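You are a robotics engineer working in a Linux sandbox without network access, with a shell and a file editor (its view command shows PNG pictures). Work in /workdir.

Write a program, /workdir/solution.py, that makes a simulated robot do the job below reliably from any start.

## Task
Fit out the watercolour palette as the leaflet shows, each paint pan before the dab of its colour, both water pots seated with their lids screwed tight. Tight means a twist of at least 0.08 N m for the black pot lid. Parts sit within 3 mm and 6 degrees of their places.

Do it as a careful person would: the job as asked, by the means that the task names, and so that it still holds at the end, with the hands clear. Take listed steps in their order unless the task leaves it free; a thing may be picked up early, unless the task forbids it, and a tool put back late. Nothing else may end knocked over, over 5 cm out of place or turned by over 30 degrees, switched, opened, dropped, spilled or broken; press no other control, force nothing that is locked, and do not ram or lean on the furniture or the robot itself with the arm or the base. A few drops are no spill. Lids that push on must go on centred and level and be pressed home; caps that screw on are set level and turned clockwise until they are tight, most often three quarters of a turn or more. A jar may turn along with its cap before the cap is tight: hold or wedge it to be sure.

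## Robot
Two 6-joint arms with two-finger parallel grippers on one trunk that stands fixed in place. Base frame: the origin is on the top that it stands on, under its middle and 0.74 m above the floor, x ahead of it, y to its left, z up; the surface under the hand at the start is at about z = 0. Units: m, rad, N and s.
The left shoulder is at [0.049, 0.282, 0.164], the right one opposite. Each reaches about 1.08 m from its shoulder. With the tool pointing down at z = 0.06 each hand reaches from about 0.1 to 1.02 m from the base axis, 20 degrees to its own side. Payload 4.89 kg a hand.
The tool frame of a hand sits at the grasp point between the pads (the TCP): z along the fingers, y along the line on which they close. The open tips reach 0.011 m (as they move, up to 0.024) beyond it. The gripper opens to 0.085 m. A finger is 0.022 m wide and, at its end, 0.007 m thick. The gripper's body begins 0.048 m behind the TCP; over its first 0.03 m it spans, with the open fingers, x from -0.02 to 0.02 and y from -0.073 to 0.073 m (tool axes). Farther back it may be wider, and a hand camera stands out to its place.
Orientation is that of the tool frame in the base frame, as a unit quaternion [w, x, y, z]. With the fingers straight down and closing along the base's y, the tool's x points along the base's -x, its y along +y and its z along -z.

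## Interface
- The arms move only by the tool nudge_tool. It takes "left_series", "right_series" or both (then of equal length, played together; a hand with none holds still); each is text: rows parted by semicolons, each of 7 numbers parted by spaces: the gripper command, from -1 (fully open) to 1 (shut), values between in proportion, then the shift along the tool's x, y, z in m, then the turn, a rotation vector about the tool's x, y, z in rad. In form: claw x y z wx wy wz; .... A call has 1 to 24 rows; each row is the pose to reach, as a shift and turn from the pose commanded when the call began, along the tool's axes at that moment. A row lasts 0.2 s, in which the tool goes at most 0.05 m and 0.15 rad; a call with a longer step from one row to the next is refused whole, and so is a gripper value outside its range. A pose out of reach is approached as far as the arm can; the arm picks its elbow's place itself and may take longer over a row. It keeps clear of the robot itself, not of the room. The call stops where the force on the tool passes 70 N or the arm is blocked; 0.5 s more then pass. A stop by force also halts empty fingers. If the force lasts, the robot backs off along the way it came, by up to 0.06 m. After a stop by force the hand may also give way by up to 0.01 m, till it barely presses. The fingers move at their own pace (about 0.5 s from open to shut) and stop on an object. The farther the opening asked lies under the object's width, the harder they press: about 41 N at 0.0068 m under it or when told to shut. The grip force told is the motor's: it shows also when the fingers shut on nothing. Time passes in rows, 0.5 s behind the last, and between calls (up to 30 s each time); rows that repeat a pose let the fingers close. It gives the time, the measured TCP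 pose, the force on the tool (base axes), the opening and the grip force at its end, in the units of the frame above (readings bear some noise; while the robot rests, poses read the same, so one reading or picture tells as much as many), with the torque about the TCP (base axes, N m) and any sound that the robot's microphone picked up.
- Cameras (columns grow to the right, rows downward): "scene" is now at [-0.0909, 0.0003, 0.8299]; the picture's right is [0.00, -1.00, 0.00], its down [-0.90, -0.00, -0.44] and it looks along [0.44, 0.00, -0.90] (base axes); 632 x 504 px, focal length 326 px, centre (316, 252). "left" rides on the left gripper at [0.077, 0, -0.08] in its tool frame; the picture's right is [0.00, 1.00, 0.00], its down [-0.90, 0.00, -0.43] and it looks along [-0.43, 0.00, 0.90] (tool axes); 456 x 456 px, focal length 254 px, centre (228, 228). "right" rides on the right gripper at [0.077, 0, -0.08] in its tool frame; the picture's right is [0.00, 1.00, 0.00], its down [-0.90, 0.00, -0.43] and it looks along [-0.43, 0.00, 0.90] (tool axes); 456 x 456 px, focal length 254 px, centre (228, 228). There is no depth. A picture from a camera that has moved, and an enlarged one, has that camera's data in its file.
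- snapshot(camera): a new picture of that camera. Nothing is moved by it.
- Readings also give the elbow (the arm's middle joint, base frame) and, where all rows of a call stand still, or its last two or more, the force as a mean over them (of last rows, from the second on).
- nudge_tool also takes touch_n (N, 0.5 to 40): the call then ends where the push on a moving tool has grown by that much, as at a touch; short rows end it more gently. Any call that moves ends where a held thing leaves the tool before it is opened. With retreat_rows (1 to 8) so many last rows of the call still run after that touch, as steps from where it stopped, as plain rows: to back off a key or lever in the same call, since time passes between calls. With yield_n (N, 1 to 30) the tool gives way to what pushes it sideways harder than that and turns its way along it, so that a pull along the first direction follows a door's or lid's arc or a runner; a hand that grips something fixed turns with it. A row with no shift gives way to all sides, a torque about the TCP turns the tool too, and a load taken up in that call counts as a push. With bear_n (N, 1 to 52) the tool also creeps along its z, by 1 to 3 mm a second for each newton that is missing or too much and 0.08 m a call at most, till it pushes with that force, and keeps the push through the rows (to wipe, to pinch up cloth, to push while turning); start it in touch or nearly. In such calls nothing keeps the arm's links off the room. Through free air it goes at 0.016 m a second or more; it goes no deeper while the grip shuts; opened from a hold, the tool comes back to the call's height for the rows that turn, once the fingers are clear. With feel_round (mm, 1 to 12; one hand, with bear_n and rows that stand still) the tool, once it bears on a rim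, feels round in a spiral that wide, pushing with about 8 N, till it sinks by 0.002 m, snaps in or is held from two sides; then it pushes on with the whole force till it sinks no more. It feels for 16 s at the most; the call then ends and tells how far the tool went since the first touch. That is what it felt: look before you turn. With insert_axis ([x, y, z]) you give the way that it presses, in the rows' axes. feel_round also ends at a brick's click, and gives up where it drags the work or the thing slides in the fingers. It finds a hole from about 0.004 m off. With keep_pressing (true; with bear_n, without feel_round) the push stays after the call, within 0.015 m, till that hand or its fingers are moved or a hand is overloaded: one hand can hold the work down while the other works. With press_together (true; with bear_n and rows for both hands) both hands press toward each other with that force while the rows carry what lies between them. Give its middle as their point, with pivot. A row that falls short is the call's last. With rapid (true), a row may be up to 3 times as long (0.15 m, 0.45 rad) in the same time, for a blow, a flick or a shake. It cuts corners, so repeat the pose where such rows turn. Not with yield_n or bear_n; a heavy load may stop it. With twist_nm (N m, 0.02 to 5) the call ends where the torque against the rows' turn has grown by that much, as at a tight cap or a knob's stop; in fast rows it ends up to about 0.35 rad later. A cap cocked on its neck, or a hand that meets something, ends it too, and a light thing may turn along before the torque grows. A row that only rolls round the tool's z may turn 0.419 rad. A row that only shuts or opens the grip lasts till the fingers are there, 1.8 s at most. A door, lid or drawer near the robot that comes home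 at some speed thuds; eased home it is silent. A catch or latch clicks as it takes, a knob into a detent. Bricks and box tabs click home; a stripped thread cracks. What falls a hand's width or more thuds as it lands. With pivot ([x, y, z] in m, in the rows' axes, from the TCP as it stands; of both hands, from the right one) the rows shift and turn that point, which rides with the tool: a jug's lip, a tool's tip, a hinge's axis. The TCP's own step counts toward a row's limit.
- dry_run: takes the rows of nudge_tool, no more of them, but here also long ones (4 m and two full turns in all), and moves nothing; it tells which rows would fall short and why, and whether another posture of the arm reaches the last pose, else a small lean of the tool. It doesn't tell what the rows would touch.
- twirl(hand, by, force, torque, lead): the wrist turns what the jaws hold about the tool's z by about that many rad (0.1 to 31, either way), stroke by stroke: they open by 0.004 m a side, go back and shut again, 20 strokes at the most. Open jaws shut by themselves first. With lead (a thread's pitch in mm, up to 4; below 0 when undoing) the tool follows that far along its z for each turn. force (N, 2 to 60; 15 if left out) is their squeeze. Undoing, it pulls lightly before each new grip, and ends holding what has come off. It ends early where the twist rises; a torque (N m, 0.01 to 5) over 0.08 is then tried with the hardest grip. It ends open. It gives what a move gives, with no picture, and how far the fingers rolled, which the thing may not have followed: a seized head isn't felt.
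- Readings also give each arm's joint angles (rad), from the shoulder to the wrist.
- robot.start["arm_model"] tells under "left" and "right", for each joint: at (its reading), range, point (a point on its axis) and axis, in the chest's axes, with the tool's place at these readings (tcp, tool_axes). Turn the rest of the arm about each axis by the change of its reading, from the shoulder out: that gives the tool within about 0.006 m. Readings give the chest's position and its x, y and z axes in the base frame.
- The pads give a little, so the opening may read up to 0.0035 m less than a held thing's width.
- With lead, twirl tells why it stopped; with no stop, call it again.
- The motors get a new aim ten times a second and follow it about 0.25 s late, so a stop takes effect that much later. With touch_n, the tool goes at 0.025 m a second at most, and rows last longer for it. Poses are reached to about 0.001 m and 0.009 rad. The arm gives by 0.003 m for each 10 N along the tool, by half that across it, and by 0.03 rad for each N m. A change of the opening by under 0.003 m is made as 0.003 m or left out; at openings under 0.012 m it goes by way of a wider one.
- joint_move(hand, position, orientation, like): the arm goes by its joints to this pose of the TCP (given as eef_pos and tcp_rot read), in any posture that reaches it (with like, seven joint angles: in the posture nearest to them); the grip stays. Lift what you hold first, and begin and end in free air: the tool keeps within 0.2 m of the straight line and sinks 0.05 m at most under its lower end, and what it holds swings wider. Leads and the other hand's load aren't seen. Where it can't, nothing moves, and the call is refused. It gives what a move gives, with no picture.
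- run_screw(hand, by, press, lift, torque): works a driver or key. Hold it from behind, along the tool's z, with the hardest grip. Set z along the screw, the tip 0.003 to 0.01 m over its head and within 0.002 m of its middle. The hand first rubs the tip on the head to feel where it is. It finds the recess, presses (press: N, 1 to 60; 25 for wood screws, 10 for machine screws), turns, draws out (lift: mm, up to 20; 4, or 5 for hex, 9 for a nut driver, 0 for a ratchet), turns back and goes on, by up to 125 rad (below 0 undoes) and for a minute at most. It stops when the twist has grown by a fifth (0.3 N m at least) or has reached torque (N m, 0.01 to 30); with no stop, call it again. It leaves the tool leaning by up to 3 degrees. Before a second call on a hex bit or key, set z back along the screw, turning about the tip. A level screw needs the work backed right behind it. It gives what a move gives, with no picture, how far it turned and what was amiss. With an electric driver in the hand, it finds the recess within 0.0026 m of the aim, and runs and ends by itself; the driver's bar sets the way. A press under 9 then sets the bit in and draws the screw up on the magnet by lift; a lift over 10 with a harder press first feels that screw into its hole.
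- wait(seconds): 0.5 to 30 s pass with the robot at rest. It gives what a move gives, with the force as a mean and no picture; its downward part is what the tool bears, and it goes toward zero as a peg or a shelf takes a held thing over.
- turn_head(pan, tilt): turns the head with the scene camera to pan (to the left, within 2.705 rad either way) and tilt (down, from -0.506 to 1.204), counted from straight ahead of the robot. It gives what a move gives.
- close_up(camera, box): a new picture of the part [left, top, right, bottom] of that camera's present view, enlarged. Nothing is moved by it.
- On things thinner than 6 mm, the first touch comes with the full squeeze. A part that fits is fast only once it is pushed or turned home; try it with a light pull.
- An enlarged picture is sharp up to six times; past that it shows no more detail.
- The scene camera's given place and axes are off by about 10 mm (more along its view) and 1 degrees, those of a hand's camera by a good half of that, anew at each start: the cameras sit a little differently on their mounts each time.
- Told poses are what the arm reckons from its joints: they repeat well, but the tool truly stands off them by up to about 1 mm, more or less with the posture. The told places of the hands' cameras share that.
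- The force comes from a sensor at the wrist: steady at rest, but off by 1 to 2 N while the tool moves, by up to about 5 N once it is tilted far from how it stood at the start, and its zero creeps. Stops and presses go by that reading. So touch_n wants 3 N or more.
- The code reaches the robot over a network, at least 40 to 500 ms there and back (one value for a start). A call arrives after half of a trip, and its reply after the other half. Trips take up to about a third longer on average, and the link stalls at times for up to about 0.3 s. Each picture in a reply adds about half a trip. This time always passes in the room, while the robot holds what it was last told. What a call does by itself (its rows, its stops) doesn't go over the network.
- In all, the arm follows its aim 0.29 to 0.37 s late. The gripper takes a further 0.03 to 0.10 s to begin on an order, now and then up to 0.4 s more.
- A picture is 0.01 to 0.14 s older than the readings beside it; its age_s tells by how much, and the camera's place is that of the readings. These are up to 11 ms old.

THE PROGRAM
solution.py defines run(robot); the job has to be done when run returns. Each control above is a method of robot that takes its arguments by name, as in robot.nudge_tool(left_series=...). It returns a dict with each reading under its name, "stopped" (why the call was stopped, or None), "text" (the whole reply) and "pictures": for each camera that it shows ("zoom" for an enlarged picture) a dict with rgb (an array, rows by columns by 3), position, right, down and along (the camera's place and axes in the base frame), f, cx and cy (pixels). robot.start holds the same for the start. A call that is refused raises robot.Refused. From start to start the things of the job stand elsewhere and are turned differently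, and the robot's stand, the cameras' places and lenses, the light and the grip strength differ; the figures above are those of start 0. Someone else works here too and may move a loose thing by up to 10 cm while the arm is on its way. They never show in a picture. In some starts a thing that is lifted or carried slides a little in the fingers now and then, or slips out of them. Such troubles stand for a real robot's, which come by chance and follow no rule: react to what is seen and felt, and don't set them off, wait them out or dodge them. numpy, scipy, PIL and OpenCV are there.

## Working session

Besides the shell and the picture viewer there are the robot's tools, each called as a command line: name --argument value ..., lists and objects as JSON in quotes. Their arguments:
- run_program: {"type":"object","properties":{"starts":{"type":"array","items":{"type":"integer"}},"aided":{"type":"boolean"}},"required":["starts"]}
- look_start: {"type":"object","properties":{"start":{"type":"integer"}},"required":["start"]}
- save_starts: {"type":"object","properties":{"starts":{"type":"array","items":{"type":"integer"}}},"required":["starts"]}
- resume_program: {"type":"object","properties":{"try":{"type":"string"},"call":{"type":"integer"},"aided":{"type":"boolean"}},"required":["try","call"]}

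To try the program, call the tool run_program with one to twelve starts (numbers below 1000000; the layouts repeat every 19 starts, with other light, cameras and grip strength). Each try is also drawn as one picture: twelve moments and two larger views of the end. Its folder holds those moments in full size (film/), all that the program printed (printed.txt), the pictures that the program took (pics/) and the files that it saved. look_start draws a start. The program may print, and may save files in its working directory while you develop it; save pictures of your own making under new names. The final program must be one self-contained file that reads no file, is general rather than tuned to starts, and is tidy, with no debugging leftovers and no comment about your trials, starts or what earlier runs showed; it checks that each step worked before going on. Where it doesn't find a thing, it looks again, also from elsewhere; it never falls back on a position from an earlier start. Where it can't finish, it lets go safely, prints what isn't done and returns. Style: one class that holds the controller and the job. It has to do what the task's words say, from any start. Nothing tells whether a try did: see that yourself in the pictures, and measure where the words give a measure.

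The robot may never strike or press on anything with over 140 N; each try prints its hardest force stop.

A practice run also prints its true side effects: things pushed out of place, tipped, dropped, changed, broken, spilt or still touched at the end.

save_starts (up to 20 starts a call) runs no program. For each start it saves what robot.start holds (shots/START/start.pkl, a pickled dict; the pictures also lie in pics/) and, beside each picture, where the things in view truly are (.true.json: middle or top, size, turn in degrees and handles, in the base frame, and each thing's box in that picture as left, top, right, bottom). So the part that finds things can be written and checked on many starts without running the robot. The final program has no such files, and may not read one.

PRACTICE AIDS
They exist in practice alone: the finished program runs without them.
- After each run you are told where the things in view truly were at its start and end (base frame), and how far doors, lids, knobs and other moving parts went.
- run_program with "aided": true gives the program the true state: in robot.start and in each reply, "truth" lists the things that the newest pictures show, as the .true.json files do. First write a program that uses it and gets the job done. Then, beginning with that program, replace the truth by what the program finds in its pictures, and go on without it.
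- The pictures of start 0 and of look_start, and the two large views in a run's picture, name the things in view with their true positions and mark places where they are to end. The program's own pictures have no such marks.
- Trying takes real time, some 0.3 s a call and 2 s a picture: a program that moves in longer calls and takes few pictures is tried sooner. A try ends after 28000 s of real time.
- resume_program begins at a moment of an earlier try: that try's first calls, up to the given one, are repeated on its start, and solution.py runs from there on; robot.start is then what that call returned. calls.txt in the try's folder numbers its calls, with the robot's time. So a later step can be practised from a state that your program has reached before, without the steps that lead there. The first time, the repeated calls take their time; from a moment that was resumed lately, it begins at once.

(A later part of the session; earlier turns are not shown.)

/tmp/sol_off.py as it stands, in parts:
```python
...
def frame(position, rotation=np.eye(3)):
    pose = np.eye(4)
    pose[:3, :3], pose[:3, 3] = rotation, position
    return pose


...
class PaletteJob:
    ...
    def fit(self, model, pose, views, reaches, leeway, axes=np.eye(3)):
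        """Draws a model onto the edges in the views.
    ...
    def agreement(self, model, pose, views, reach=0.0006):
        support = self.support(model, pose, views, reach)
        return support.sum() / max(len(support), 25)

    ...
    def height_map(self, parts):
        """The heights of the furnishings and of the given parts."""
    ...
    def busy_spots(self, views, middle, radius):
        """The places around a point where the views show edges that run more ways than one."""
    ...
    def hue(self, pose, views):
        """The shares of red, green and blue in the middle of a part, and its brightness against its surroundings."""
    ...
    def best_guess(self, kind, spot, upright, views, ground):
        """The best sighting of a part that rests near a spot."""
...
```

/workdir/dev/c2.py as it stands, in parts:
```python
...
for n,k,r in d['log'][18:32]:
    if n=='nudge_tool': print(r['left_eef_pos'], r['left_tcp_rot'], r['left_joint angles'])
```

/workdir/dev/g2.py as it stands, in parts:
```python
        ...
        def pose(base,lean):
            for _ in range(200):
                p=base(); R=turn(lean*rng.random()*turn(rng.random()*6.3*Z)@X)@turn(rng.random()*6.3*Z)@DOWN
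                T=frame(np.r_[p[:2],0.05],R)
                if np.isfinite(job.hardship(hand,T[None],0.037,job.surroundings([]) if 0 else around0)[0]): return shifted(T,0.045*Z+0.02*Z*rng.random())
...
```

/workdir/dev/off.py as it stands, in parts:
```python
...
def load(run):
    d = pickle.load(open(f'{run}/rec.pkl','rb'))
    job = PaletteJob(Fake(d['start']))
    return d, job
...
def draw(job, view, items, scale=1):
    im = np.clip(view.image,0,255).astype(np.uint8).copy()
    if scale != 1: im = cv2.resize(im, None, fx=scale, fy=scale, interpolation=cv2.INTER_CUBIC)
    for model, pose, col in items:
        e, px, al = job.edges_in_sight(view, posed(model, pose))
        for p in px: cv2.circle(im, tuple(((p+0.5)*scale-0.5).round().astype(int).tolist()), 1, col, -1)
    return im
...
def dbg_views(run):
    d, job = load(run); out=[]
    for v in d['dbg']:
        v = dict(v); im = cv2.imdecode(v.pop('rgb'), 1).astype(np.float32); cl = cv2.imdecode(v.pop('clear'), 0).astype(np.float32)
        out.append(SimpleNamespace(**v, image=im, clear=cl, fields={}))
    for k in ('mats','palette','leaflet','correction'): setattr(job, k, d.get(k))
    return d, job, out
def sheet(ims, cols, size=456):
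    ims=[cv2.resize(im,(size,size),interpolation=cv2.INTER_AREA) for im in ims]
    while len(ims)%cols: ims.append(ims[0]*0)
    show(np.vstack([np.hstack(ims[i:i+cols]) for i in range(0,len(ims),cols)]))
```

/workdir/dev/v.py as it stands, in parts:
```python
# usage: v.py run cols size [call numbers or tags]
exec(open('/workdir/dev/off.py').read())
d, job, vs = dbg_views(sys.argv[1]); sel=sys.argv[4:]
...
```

View /tmp/v.png

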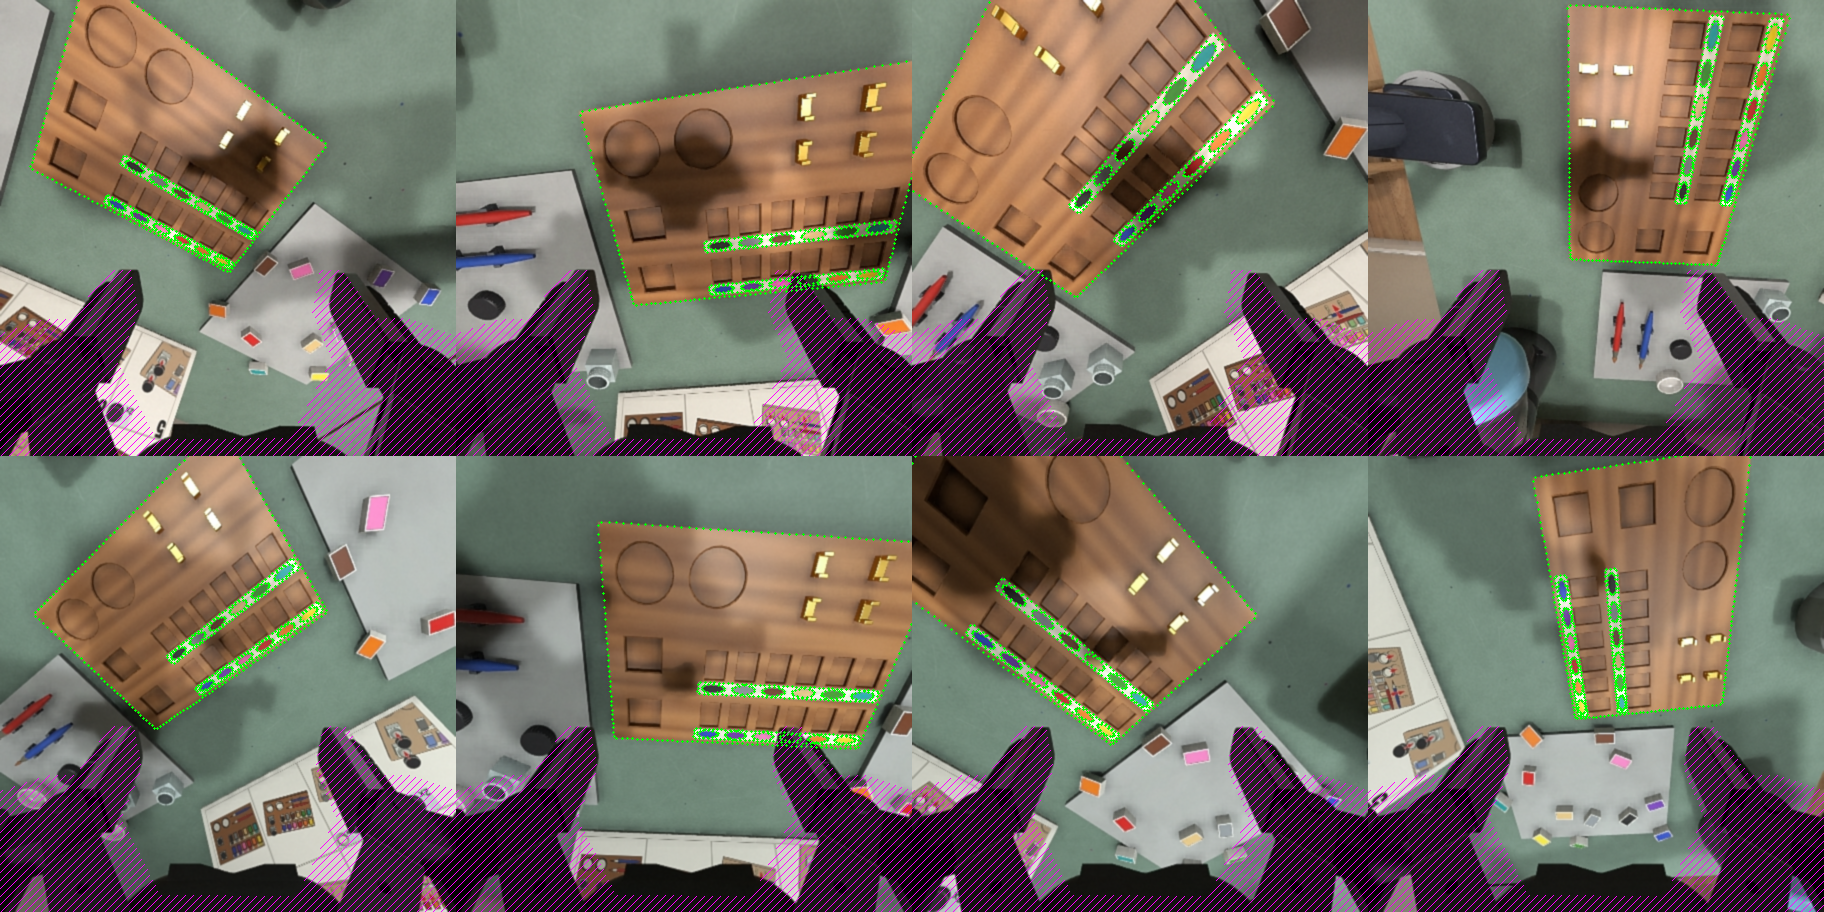

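```bash
cd /workdir; cat src/20_motion.py
```

```text
    # ------------------------------------------------------------------- motion

    def measured(self, hand):
        w, x, y, z = self.reading[f"{hand}_tcp_rot"]
        return frame(self.reading[f"{hand}_eef_pos"], Rotation.from_quat([x, y, z, w]).as_matrix())

    @staticmethod
    def tip_length(opening):
        """How far the finger tips reach beyond the grasp point."""
        return np.sqrt(0.0575 ** 2 - (opening / 2 - 0.0055) ** 2) - 0.033

    def series(self, hand, poses, opening):
        """The poses as the text of a call, with turns that count on past half a circle."""
        claw, rows, turned = np.clip(1 - 2 * opening / FULL_OPENING, -1, 1), [], NONE
        for step in (inverse(self.aim[hand]) @ pose for pose in poses):
            short = turn_vector(step[:3, :3])
            turned = min(short, short - 2 * np.pi * unit(short), key=lambda vector: np.linalg.norm(vector - turned))
            rows.append(np.r_[claw, step[:3, 3], turned])
        return {f"{hand}_series": ";".join(" ".join(f"{value:.5f}" for value in row) for row in rows)}

    def play(self, hand, poses, opening=None, **options):
        """Runs the hand through the poses, one a row. Returns why it was stopped, or None."""
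        if opening is not None:
            self.opening[hand] = opening
        poses = list(poses)
        while poses:
            rows = MAX_ROWS
            while max(np.linalg.norm(turn_vector(self.aim[hand][:3, :3].T @ pose[:3, :3])) for pose in poses[:rows]) > 3.0:
                rows -= 1
            now, poses = poses[:rows], poses[rows:]
            reply = self.robot.nudge_tool(**self.series(hand, now, self.opening[hand]), **options)
            self.reading.update(reply)
            short = np.linalg.norm(self.measured(hand)[:3, 3] - now[-1][:3, 3]) > 0.01
            if reply["stopped"] or short:
                self.aim[hand] = self.measured(hand)
                return reply["stopped"] or "fell short"
            self.aim[hand] = now[-1]
        return None

    def settle(self, hand):
        """Waits until the hand stands still, and counts further moves from where it then is."""
        for _ in range(6):
            before = self.measured(hand)
            self.reading.update(self.robot.wait(seconds=0.5))
            if np.abs(self.measured(hand) - before)[:3].max(0) @ (0.1, 0.1, 0.1, 1) < 0.0008:
                break
        self.aim[hand] = self.measured(hand)

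    @staticmethod
    def posture(hand, poses):
        """How the arm stands at a pose, or at each of many, and whether it gets there. Its joints count from its base."""
        side, across, axis = SIDE[hand], poses[..., :3, 0], poses[..., :3, 2]
        wrist = poses[..., :3, 3] - HAND_LENGTH * axis - ARM_BASE * (1, side, 1)
        distance = np.hypot(wrist[..., 0], wrist[..., 1])
        heading = np.arctan2(wrist[..., 1], wrist[..., 0]) + side * np.arcsin(WRIST_OFFSET / np.maximum(distance, WRIST_OFFSET))
        ahead = np.stack([np.cos(heading), np.sin(heading), 0 * heading], -1)
        link = unit(np.cross(axis, np.cross(Z, ahead)))
        joint = wrist - WRIST_LINK * link
        out, up = (joint * ahead).sum(-1), joint[..., 2]
        bend = np.arccos(np.clip((out ** 2 + up ** 2 - UPPER_ARM ** 2 - FOREARM ** 2) / (2 * UPPER_ARM * FOREARM), -1, 1))
        lean = (np.arctan2(out, up) - np.arctan2(FOREARM * np.sin(bend), UPPER_ARM + FOREARM * np.cos(bend)))[..., None]
        roll = np.arctan2((np.cross(link, across) * axis).sum(-1), -(link * across).sum(-1))
        fine = (distance > WRIST_OFFSET + 0.03) & (0.32 < bend) & (bend < ELBOW_LIMIT) & (np.abs(roll) < ROLL_LIMIT)
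        return SimpleNamespace(heading=heading, roll=roll, fine=fine, inward=side * np.cross(ahead, Z), joint=joint, wrist=wrist,
                               elbow=UPPER_ARM * (np.sin(lean) * ahead + np.cos(lean) * Z))

    def limbs(self, hand, poses, opening):
        """The rods that make up an arm from its foot to its finger tips, each as two ends and a radius."""
        arm, base = self.posture(hand, poses), ARM_BASE * (1, SIDE[hand], 1)
        inward, elbow, joint = arm.inward, arm.elbow, arm.joint
        links = [(-0.164 * Z, -0.125 * Z, 0.0755), (-0.1 * Z, 0.02 * Z, 0.06), (0.038 * inward, 0.158 * inward, 0.06),
                 (0.138 * inward, 0.138 * inward + 0.94 * elbow, 0.05), (elbow + 0.027 * inward, elbow + 0.147 * inward, 0.055),
                 (elbow + 0.007 * inward, joint - 0.127 * inward, 0.038), (joint - 0.147 * inward, joint - 0.007 * inward, 0.04),
                 (joint, arm.wrist, 0.04)]
        crossbars = [(0.072, 0, -0.106, 0.01), (0, 0.037 + 0.27 * opening, -0.062, 0.006),
                     (0, opening / 2 + 0.008, 0, -0.002), (0, opening / 2 + 0.002, 0.026, -0.015)]
        gripper = [(-0.26 * Z, -0.088 * Z, 0.042)] + [((x, -y, z), (x, y, z), radius) for x, y, z, radius in crossbars]
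        return ([(base + start, base + end, radius) for start, end, radius in links]
                + [(poses[..., :3, :] @ np.r_[start, 1], poses[..., :3, :] @ np.r_[end, 1], radius) for start, end, radius in gripper])

    def elbow_room(self, hand, poses, opening):
        """For each pose, the arm's spare room toward itself, the mast, the other arm where it is parked, and the walls."""
        own = self.limbs(hand, poses, opening)
        rods = own + MAST + self.limbs(OTHER[hand], frame(PARKING[OTHER[hand]], DOWN), FULL_OPENING)
        starts, ends = (np.stack(np.broadcast_arrays(*(rod[k] for rod in rods)), 1).astype(np.float32) for k in (0, 1))
        radii, spans = np.float32([rod[2] for rod in rods]), ends - starts
        room = np.full(len(poses), np.inf)
        for index in range(3, len(own)):
            apart = np.r_[:min(index - 2, 6), len(own):len(rods)]
            points = starts[:, [index]] + np.float32(span(0.5, 0.25) + 0.5)[:, None] * spans[:, [index]]
            gaps = rod_distances(points, starts[:, apart], spans[:, apart]) - radii[apart] - SELF_MARGIN
            walls = [(wall.level - points @ wall.outward).min(1) for wall in self.walls]
            room = np.minimum(room, np.min([gaps.min((1, 2))] + walls, axis=0) - radii[index])
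        return room

    def bearing(self, hand, pose):
        """The tool's lean and its yaw, the latter counted the way that the wrist can turn."""
        lean = swing(-Z, pose[:3, 2])
        upright = turn(-lean) @ pose[:3, :3] @ DOWN
        yaw = np.arctan2(upright[1, 0], upright[0, 0])
        posture = self.posture(hand, pose)
        near = posture.heading + posture.roll
        return np.r_[lean, near + wrap(yaw - near)]

    def glide(self, hand, start, end, step=ROW_SHIFT):
        """The rows of an eased move that keeps the wrist away from the arm's own base."""
        bearings = self.bearing(hand, start), self.bearing(hand, end)
        base = ARM_BASE * (1, SIDE[hand], 1)

        def wrist_offset(pose):
            return (pose[:3, 3] - HAND_LENGTH * pose[:3, 2] - base) * (1, 1, 0)

        nearest = min(np.linalg.norm(wrist_offset(start)), np.linalg.norm(wrist_offset(end)), 0.3)

        def at(share):
            bearing = bearings[0] + share * (bearings[1] - bearings[0])
            pose = frame(start[:3, 3] + share * (end[:3, 3] - start[:3, 3]), turn(bearing[:3]) @ turn(bearing[3] * Z) @ DOWN)
            offset = wrist_offset(pose)
            return shifted(pose, unit(offset) * max(0, nearest - np.linalg.norm(offset)))

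        rows = max(np.linalg.norm(end[:3, 3] - start[:3, 3]) / step, np.linalg.norm(bearings[1] - bearings[0]) / ROW_TURN)
        for count in itertools.count(int(rows) + 1):
            paces = np.ones(count + 1)
            paces[[0, -1]] = 0.5
            poses = [start] + [at(share) for share in np.cumsum(paces) / paces.sum()]
            moves = [inverse(before) @ after for before, after in zip(poses, poses[1:])]
            if all(np.linalg.norm(move[:3, 3]) < 0.049 and np.trace(move[:3, :3]) > 1 + 2 * np.cos(0.147) for move in moves):
                return poses[1:]

    def in_reach(self, hand, poses, opening):
        """Asks the robot whether the arm can follow the poses without meeting the robot itself."""
        picks = np.unique(np.linspace(0, len(poses) - 1, min(len(poses), MAX_ROWS)).round().astype(int))
        try:
            reply = self.robot.dry_run(**self.series(hand, [poses[k] for k in picks], opening))
        except self.robot.Refused:
            return False
        return "fall short" not in reply["text"]

    # ------------------------------------------------------------------ the room

    @staticmethod
    def outline(kind):
        """Points whose hull is a part's solid."""
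        half = SIZE[kind] / 2
        if kind in ("lid", "dish"):
            return np.vstack([edge_oval(z * Z, half[0], 16)[:, :3] for z in (-half[2], half[2])])
        return grid([-1, 1], [-1, 1], [-1, 1]) * half

    @staticmethod
    def filling(kind):
        """Points spread through a part's box."""
        return grid(*(span(half, min(half, 0.012)) for half in SIZE[kind] / 2))

    @staticmethod
    def cells(points):
        return np.clip(((points[..., :2] - MAP_CORNER.astype(np.float32)) / MAP_CELL).astype(np.int32), 0, np.array(MAP_SHAPE) - 1)

    def height_map(self, parts):
        """The heights of the furnishings and of the given parts."""
        heights = np.zeros(MAP_SHAPE, np.float32)

        def block(points):
            cells = self.cells(points)
            low, high = cells.min(0), cells.max(0) + 1
            patch = np.zeros(high - low, np.float32)
            cv2.fillConvexPoly(patch, cv2.convexHull((cells - low)[:, ::-1].astype(np.int32)), float(points[:, 2].max()))
            area = heights[low[0]:high[0], low[1]:high[1]]
            np.maximum(area, patch, out=area)

        def slab(pose, x, y, length, width, top):
            block(carry(pose, grid([x - length / 2, x + length / 2], [y - width / 2, y + width / 2], [top])))

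        for x, y, radius, top in ROBOT_FEET:
            block(edge_oval((x, y, top), radius, 16)[:, :3])
        for mat in self.mats.values():
            slab(mat, 0, 0, *MAT_SIZE, 0)
        slab(self.palette, 0, 0, *PALETTE_SIZE, 0)
        rests = self.cradles + [self.palette @ frame((x, y, 0)) for x, y in BRUSH_PLACES.values()]
        for rest, way in itertools.product(rests, (-1, 1)):
            slab(rest, way * REST_OFFSET, 0, 0.008, 0.020, REST_TOP)
        depth, top = LEAFLET_SLOPE * np.sin(LEAFLET_LEAN), LEAFLET_SLOPE * np.cos(LEAFLET_LEAN)
        for share in np.linspace(0, 1, 21):
            slab(self.leaflet, depth, 0, 2 * depth * (1 - share) + 0.02, LEAFLET_WIDTH + 0.02, share * top + 0.015)
        for wall in self.walls:
            slab(frame(wall.level * wall.outward, turn(swing(X, wall.outward))), 0.1, 0, 0.2, 1.8, 2.0)
        for part in parts:
            block(carry(part.pose, self.outline(part.kind)))
        return heights

    def others(self, *parts):
        return [other for other in self.parts if all(other is not part for part in parts)]

    def hand_points(self, opening):
        """Points on the fingers, and points on the rest of the hand, in the tool's frame."""
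        half, tip = opening / 2, self.tip_length(opening)
        fingers = [grid(span(0.011, 0.0055), half + np.array([0, 0.004, 0.0075]), tip - np.array([0, 0.007, 0.015, 0.024]))]
        body = [grid(span(0.014, 0.014), half + np.array([0, 0.007, 0.014]), [tip - 0.032]),
                grid(span(0.015, 0.015), half + np.array([0, 0.014, 0.028]), [tip - 0.044]),
                grid(span(0.02, 0.02), [0, 0.02, 0.04, 0.056, 0.073], [-0.048, -0.078]),
                grid([0.04, 0.06, 0.08, 0.098], [0, 0.024], [-0.068, -0.09, -0.115])]
        body += [edge_oval(z * Z, radius, 12)[:, :3] for z, radius in ((-0.08, 0.04), (-0.13, 0.042), (-0.18, 0.045), (-0.24, 0.06), (-0.29, 0.05))]
        return [np.vstack([points, points * (1, -1, 1)]) for points in (np.vstack(fingers), np.vstack(body))]

    def headroom(self, heights, poses, points):
        """For each pose, how far the points that ride on the tool stay above the height map at the least."""
        poses = np.asarray(poses, np.float32).reshape(-1, 4, 4)
        world = points.astype(np.float32) @ poses[:, :3, :3].transpose(0, 2, 1) + poses[:, None, :3, 3]
        cells = self.cells(world)
        return (world[..., 2] - heights[cells[..., 0], cells[..., 1]]).min(1)

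    @staticmethod
    def widened(heights, margin):
        size = 2 * int(round(margin / MAP_CELL)) + 1
        return cv2.dilate(heights, cv2.getStructuringElement(cv2.MORPH_ELLIPSE, (size, size)))

    def routes(self, hand, start, goal, opening, heights, points):
        """Ways up, across and down to the goal that clear the height map, the walls and the robot, the lowest first."""
        heights = self.widened(heights, 0.008)
        if np.linalg.norm((goal - start)[:2, 3]) > 0.03:
            heights = np.maximum(heights, TALLEST_PART)
        low = min(start[2, 3], goal[2, 3])
        ends = min(self.headroom(heights, [start, goal], points).min(), 0.005) - 0.002
        tightest = min(self.elbow_room(hand, np.array([start, goal]), opening).min(), 0.004) - 0.002
        detours = [(0, None)] + list(itertools.product((0.06, 0.14, 0.3), ROOMY_SPOTS * (1, SIDE[hand], 1)))
        for lift, (detour, spot) in itertools.product((0, 0.01, 0.02, 0.03, 0.045, 0.07, 0.11, 0.17, 0.3), detours):
            stops = [shifted(pose, max(0, low + lift - pose[2, 3]) * Z) for pose in (start, goal)]
            if detour:
                pulls = [(spot - stop[:3, 3]) * (1, 1, 0) for stop in stops]
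                stops[1:1] = [shifted(stop, unit(pull) * min(np.linalg.norm(pull), detour)) for stop, pull in zip(stops, pulls)]
            across = [pose for leg in zip(stops, stops[1:]) for pose in self.glide(hand, *leg, step=0.012)]
            if self.headroom(heights, across, points).min() < 0.005:
                continue
            legs = [self.glide(hand, *leg) for leg in zip([start] + stops, stops + [goal]) if not np.allclose(*leg)]
            poses = np.array([pose for leg in legs for pose in leg] + [goal])
            if (self.headroom(heights, poses, points).min() > ends and self.posture(hand, poses).fine.all()
                    and self.elbow_room(hand, poses, opening).min() > tightest):
                yield poses

    def go(self, hand, goal, opening=None):
        """Takes the hand, with what it holds, to a pose through free air. Returns whether it got there."""
        opening = self.opening[hand] if opening is None else opening
        if not self.posture(hand, goal).fine or self.elbow_room(hand, goal[None], opening)[0] < 0:
            return False
        if not self.parked[OTHER[hand]] and not self.park(OTHER[hand]):
            return False
        return self.travel(hand, goal, opening)

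    def travel(self, hand, goal, opening):
        points = self.hand_points(opening) + self.hand_points(self.reading[f"{hand}_gripper_width"])
        if self.load is not None:
            points.append(carry(inverse(self.load.grip), self.filling(self.load.part.kind)))
        heights = self.height_map(self.others(self.load and self.load.part))
        for poses in itertools.islice(self.routes(hand, self.aim[hand], goal, opening, heights, np.vstack(points)), 5):
            if self.in_reach(hand, poses, opening):
                self.parked[hand] = False
                return self.play(hand, poses, opening) is None
        return False

    def park(self, hand):
        self.parked[hand] = self.travel(hand, frame(PARKING[hand], DOWN), self.opening[hand])
        return self.parked[hand]
```

```bash
cd /workdir; export OMP_NUM_THREADS=1 OPENBLAS_NUM_THREADS=1; python - <<'E'
exec(open('/workdir/dev/off.py').read())
d,job=load('runs/026_start127')
for i in range(228,248):
    n,kw,r=d['log'][i]
    print(i,n,{k:(str(v)[:60]) for k,v in kw.items()}, r['text'][:400].replace('\n',' / ') if n=='dry_run' else (r.get('left_joint angles'),r.get('left_eef_pos')))
E
python dev/v.py runs/026_start127 3 600 stock 2>&1 | tail -2; cat dev/v.py
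```

```text
228 dry_run {'left_series': '0.29412 0.01463 0.00329 -0.00003 0.00000 0.00000 0.00000;0.2'} every row is in reach
229 nudge_tool {'left_series': '0.29412 0.01463 0.00329 -0.00003 0.00000 0.00000 0.00000;0.2'} ([0.059, -0.344, 0.0, 2.522, 1.986, 1.529, 1.295], [0.2817, 0.2625, 0.0839])
230 nudge_tool {'left_series': '0.29412 -0.00790 0.00488 0.00028 -0.00899 0.00375 -0.13939;0'} ([-0.733, -0.695, 0.0, 2.667, 1.688, 1.758, 2.546], [0.2075, 0.4331, 0.0813])
231 wait {'seconds': '0.5'} ([-0.733, -0.693, 0.0, 2.665, 1.688, 1.759, 2.548], [0.2075, 0.4331, 0.0813])
232 close_up {'camera': 'left', 'box': '[172, 141, 286, 255]'} (None, None)
233 dry_run {'left_series': '0.29412 0.01350 -0.00046 0.04283 0.00218 0.00205 -0.00965'} every row is in reach
234 nudge_tool {'left_series': '0.29412 -0.00150 -0.00022 0.00053 0.00218 0.00205 -0.00965;0', 'touch_n': '5'} ([-0.735, -0.579, 0.0, 2.766, 1.906, 1.763, 2.559], [0.2059, 0.4335, 0.0371])
235 nudge_tool {'left_series': '0.78824 0.00000 0.00000 0.00000 0.00000 0.00000 0.00000;0.78'} ([-0.735, -0.581, 0.0, 2.766, 1.906, 1.763, 2.559], [0.2059, 0.4334, 0.0371])
236 nudge_tool {'left_series': '0.78824 -0.00199 -0.00000 -0.00566 0.00000 0.00000 0.00000;0'} ([-0.733, -0.705, 0.0, 2.669, 1.682, 1.763, 2.559], [0.2058, 0.4331, 0.0815])
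237 dry_run {'left_series': '0.78824 -0.00166 0.00002 -0.00472 -0.00000 -0.00000 0.00000;'} left hand would fall short: row 2 (row 2: the arm would meet the robot's body; short by 0.005 m and 0.0 rad; another posture of the arm reaches the last pose)
238 dry_run {'left_series': '0.78824 -0.00166 0.00002 -0.00472 -0.00000 -0.00000 0.00000;'} left hand would fall short: row 2 (row 2: the arm would meet the robot's body; short by 0.005 m and 0.0 rad; another posture of the arm reaches the last pose)
239 dry_run {'left_series': '0.78824 -0.00166 0.00002 -0.00472 -0.00000 -0.00000 0.00000;'} left hand would fall short: row 2 (row 2: the arm would meet the robot's body; short by 0.005 m and 0.0 rad; another posture of the arm reaches the last pose)
240 dry_run {'left_series': '0.78824 -0.00332 0.00004 -0.00943 -0.00000 -0.00000 0.00000;'} left hand would fall short: row 1, 2 (row 1: the arm would meet the robot's body; short by 0.006 m and 0.0 rad; another posture of the arm reaches the last pose)
241 dry_run {'left_series': '0.78824 -0.00332 0.00004 -0.00943 -0.00000 -0.00000 0.00000;'} left hand would fall short: row 1, 2 (row 1: the arm would meet the robot's body; short by 0.006 m and 0.0 rad; another posture of the arm reaches the last pose)
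242 dry_run {'left_series': '0.78824 -0.00332 0.00004 -0.00943 -0.00000 -0.00000 0.00000;'} left hand would fall short: row 1, 2, 3, 4, 5, 6, 7, 8, 9, 10 (row 1: the arm would meet the robot's body; short by 0.006 m and 0.0 rad; another posture of the arm reaches the last pose)
243 dry_run {'left_series': '0.78824 -0.00332 0.00004 -0.00943 -0.00000 -0.00000 0.00000;'} left hand would fall short: row 1 (row 1: the arm would meet the robot's body; short by 0.006 m and 0.0 rad; another posture of the arm reaches the last pose)
244 dry_run {'left_series': '0.78824 -0.00332 0.00004 -0.00943 -0.00000 -0.00000 0.00000;'} left hand would fall short: row 1 (row 1: the arm would meet the robot's body; short by 0.006 m and 0.0 rad; another posture of the arm reaches the last pose)
245 dry_run {'left_series': '0.78824 -0.00332 0.00004 -0.00943 -0.00000 -0.00000 0.00000;'} left hand would fall short: row 1, 2, 3, 4, 5, 6, 7, 8, 9, 10, 11, 12, 13, 14, 15, 16, 17, 18, 19, 20, 21, 22, 23, 24 (row 1: the arm would meet the robot's body; short by 0.006 m and 0.0 rad; another posture of the arm reaches the last pose)
246 dry_run {'left_series': '0.78824 -0.00498 0.00006 -0.01415 -0.00000 -0.00000 0.00000;'} left hand would fall short: row 1, 2, 3, 4, 5, 6, 7, 8, 9, 10 (row 1: the arm would meet the robot's body; short by 0.011 m and 0.0 rad; another posture of the arm reaches the last pose)
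247 dry_run {'left_series': '0.78824 -0.00332 0.00004 -0.00943 -0.00000 -0.00000 0.00000;'} left hand would fall short: row 1, 2, 3, 4, 5, 6, 7, 8, 9, 10, 11, 12, 13, 14, 15, 16, 17, 18, 19, 20, 21, 22, 23, 24 (row 1: the arm would meet the robot's body; short by 0.006 m and 0.0 rad; another posture of the arm reaches the last pose)
# usage: v.py run cols size [call numbers or tags]
exec(open('/workdir/dev/off.py').read())
d, job, vs = dbg_views(sys.argv[1]); sel=sys.argv[4:]
ims=[]
for v in vs:
    if not sel or str(v.call) in sel or v.tag in sel:
        im = draw(job, v, [(job.models[k][::2], p, (0,255,0)) for k,p in v.items or []])
        im[(v.clear<0.5)&((np.indices(v.clear.shape).sum(0)%8)==0)] = (255,0,255)
        cv2.putText(im, f'{v.call} {v.tag}', (5,20), 0, 0.7, (255,255,0), 2); ims.append(im)
sheet(ims, int(sys.argv[2]), int(sys.argv[3]))
```

```bash
cd /workdir; export OMP_NUM_THREADS=1 OPENBLAS_NUM_THREADS=1; python - <<'E'
exec(open('/workdir/dev/off.py').read())
d,job,vs=dbg_views('runs/026_start127'); st=[v for v in vs if v.tag=='stock']; print([v.call for v in st])
sel=st[:3]+[v for v in st if 739<v.call<=762]
P=frame((0.35,-0.464,0.018))
for v in sel: print(v.call,job.agreement(job.models['dish'],P,[v],0.0008),job.agreement(job.models['dish'],job.fit(job.models['dish'],P,[v],(0.002,0.001),[0.005,0.005,0.002,0.1,0.1,0.2]),[v],0.0008))
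for views in (sel[:3],sel[3:]):
    s=job.best_guess('dish',np.array([0.35,-0.464,0]),True,views,job.height_map([])); print(s.pose[:3,3],s.agreement,s.evidence,s.plausible,job.hue(s.pose,views))
sheet([draw(job,v,[(job.models[k][::2],p,(0,255,0)) for k,p in v.items]) for v in sel],3,600)
E
```

```text
[48, 55, 62, 71, 78, 85, 343, 350, 357, 703, 710, 717, 725, 732, 739, 748, 755, 762, 769, 776, 783, 792, 799, 806, 813, 820, 827, 836, 843, 850, 857, 864, 871, 880, 887, 895, 903, 910, 918, 928, 935, 943, 950, 957, 1033, 1040, 1047, 1102, 1109, 1116]
48 0.44726837 0.9249927
55 0.5562536 0.90595496
62 0.48289168 0.93329567
748 0.8915411 0.92634153
755 0.88389915 0.88964075
762 0.90158653 0.8962659
[ 0.3486 -0.4641  0.0176] 0.920724 0.3643752 True (array([0.3555, 0.3353, 0.3092], dtype=float32), np.float32(1.464532))
[ 0.3496 -0.4643  0.0179] 0.9011893 0.35928044 True (array([0.3563, 0.3358, 0.3079], dtype=float32), np.float32(1.3758894))
```

View /tmp/v.png

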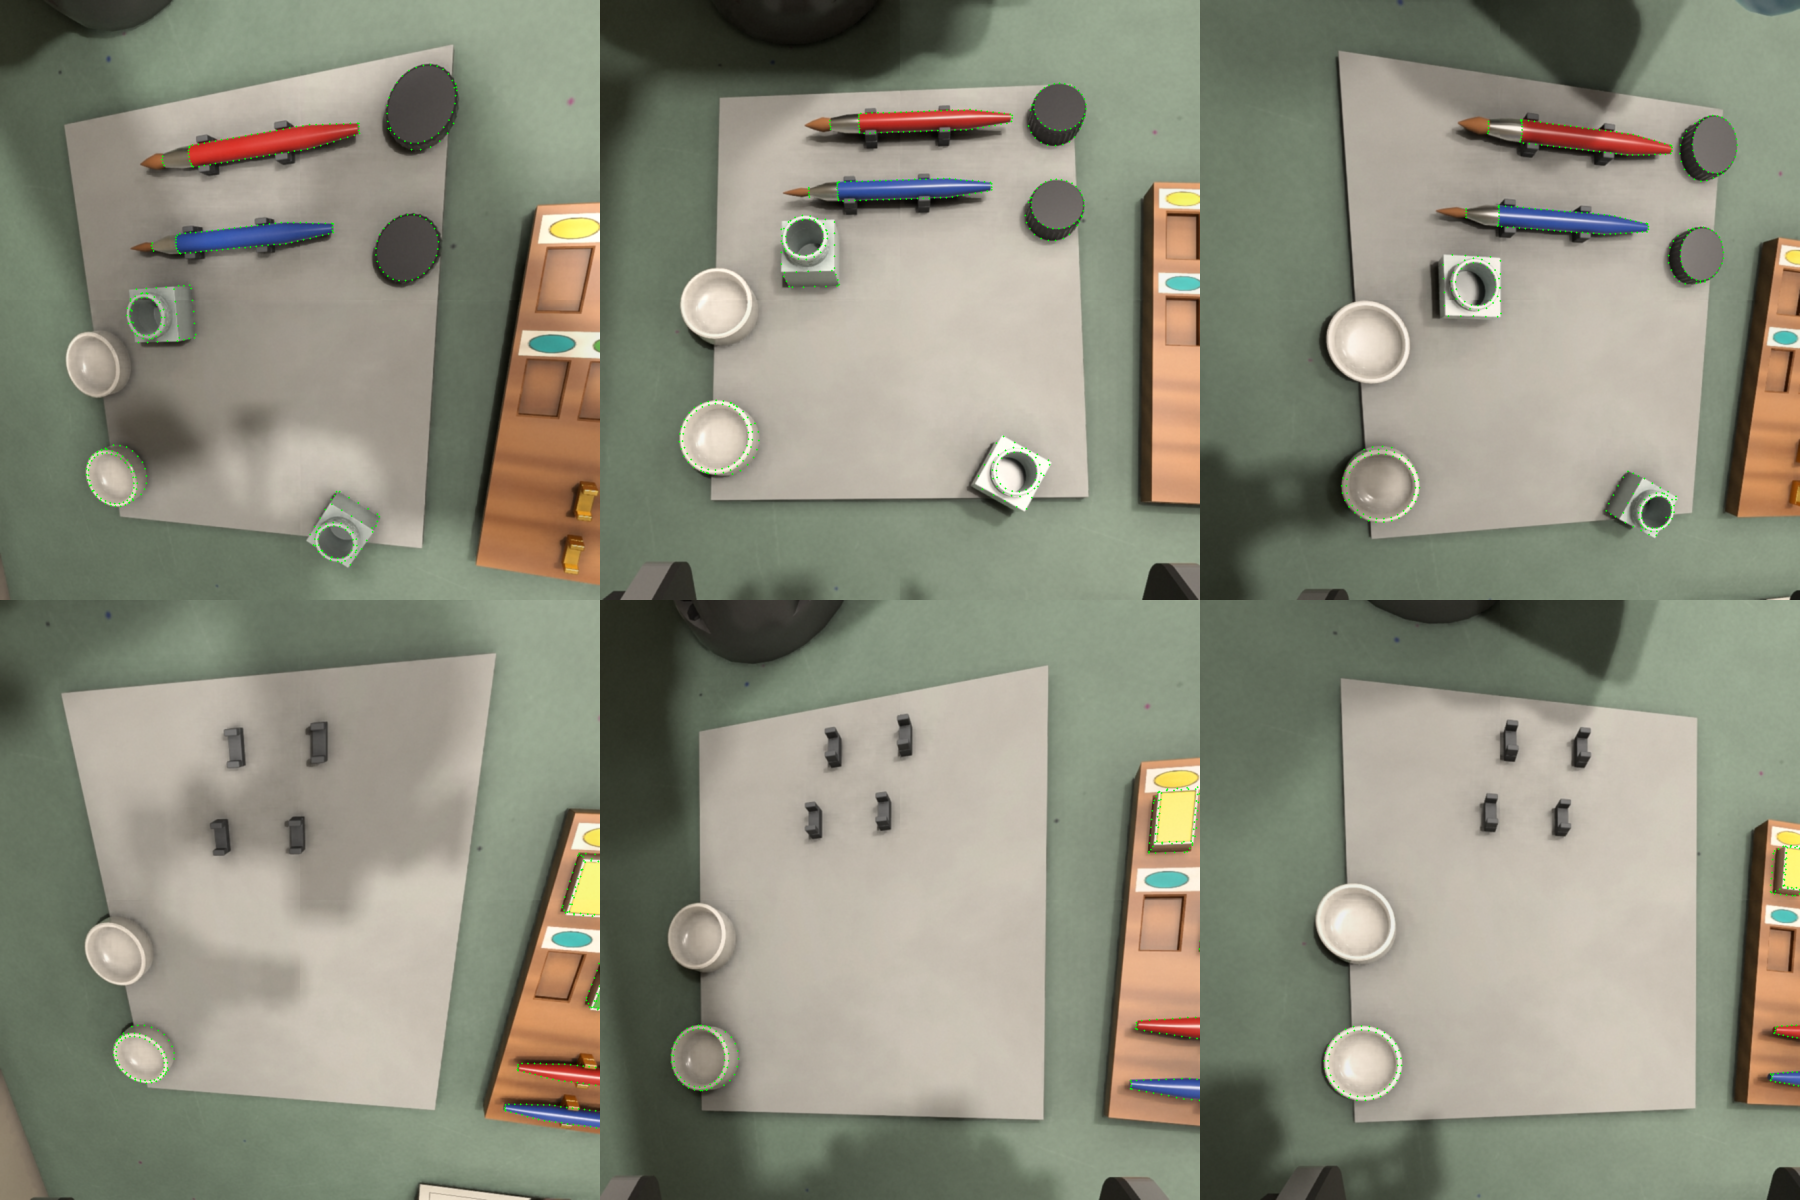

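```bash
cd /workdir; export OMP_NUM_THREADS=1 OPENBLAS_NUM_THREADS=1; python - <<'E'
exec(open('/workdir/dev/off.py').read())
d,job,vs=dbg_views('runs/026_start127'); st=[v for v in vs if v.tag=='stock']
for views in (st[:3],[v for v in st if 739<v.call<=762]):
    sp=job.busy_spots(views,job.mats['right'][:3,3],0.22); dd=np.linalg.norm(sp[:,:2]-(0.349,-0.464),axis=1); print(len(sp),[(i,round(x*1000)) for i,x in enumerate(dd) if x<0.045])
    for i in np.flatnonzero(dd<0.04):
        s=job.best_guess('dish',sp[i],True,views,job.height_map([])); print(sp[i],s.pose[:3,3],s.agreement,s.evidence)
E
```

```text
26 [(11, 28), (14, 26)]
[ 0.3771 -0.4656  0.    ] [ 0.3582 -0.4634  0.0165] 0.20736293 -0.18781905
[ 0.3231 -0.4676  0.    ] [ 0.3442 -0.4679  0.0083] 0.33326688 -0.09057624
27 [(4, 28), (13, 26)]
[ 0.3771 -0.4656  0.    ] [ 0.3586 -0.4636  0.0167] 0.19892102 -0.19528367
[ 0.3231 -0.4676  0.    ] [ 0.343  -0.4674  0.0095] 0.19834152 -0.20738523
```

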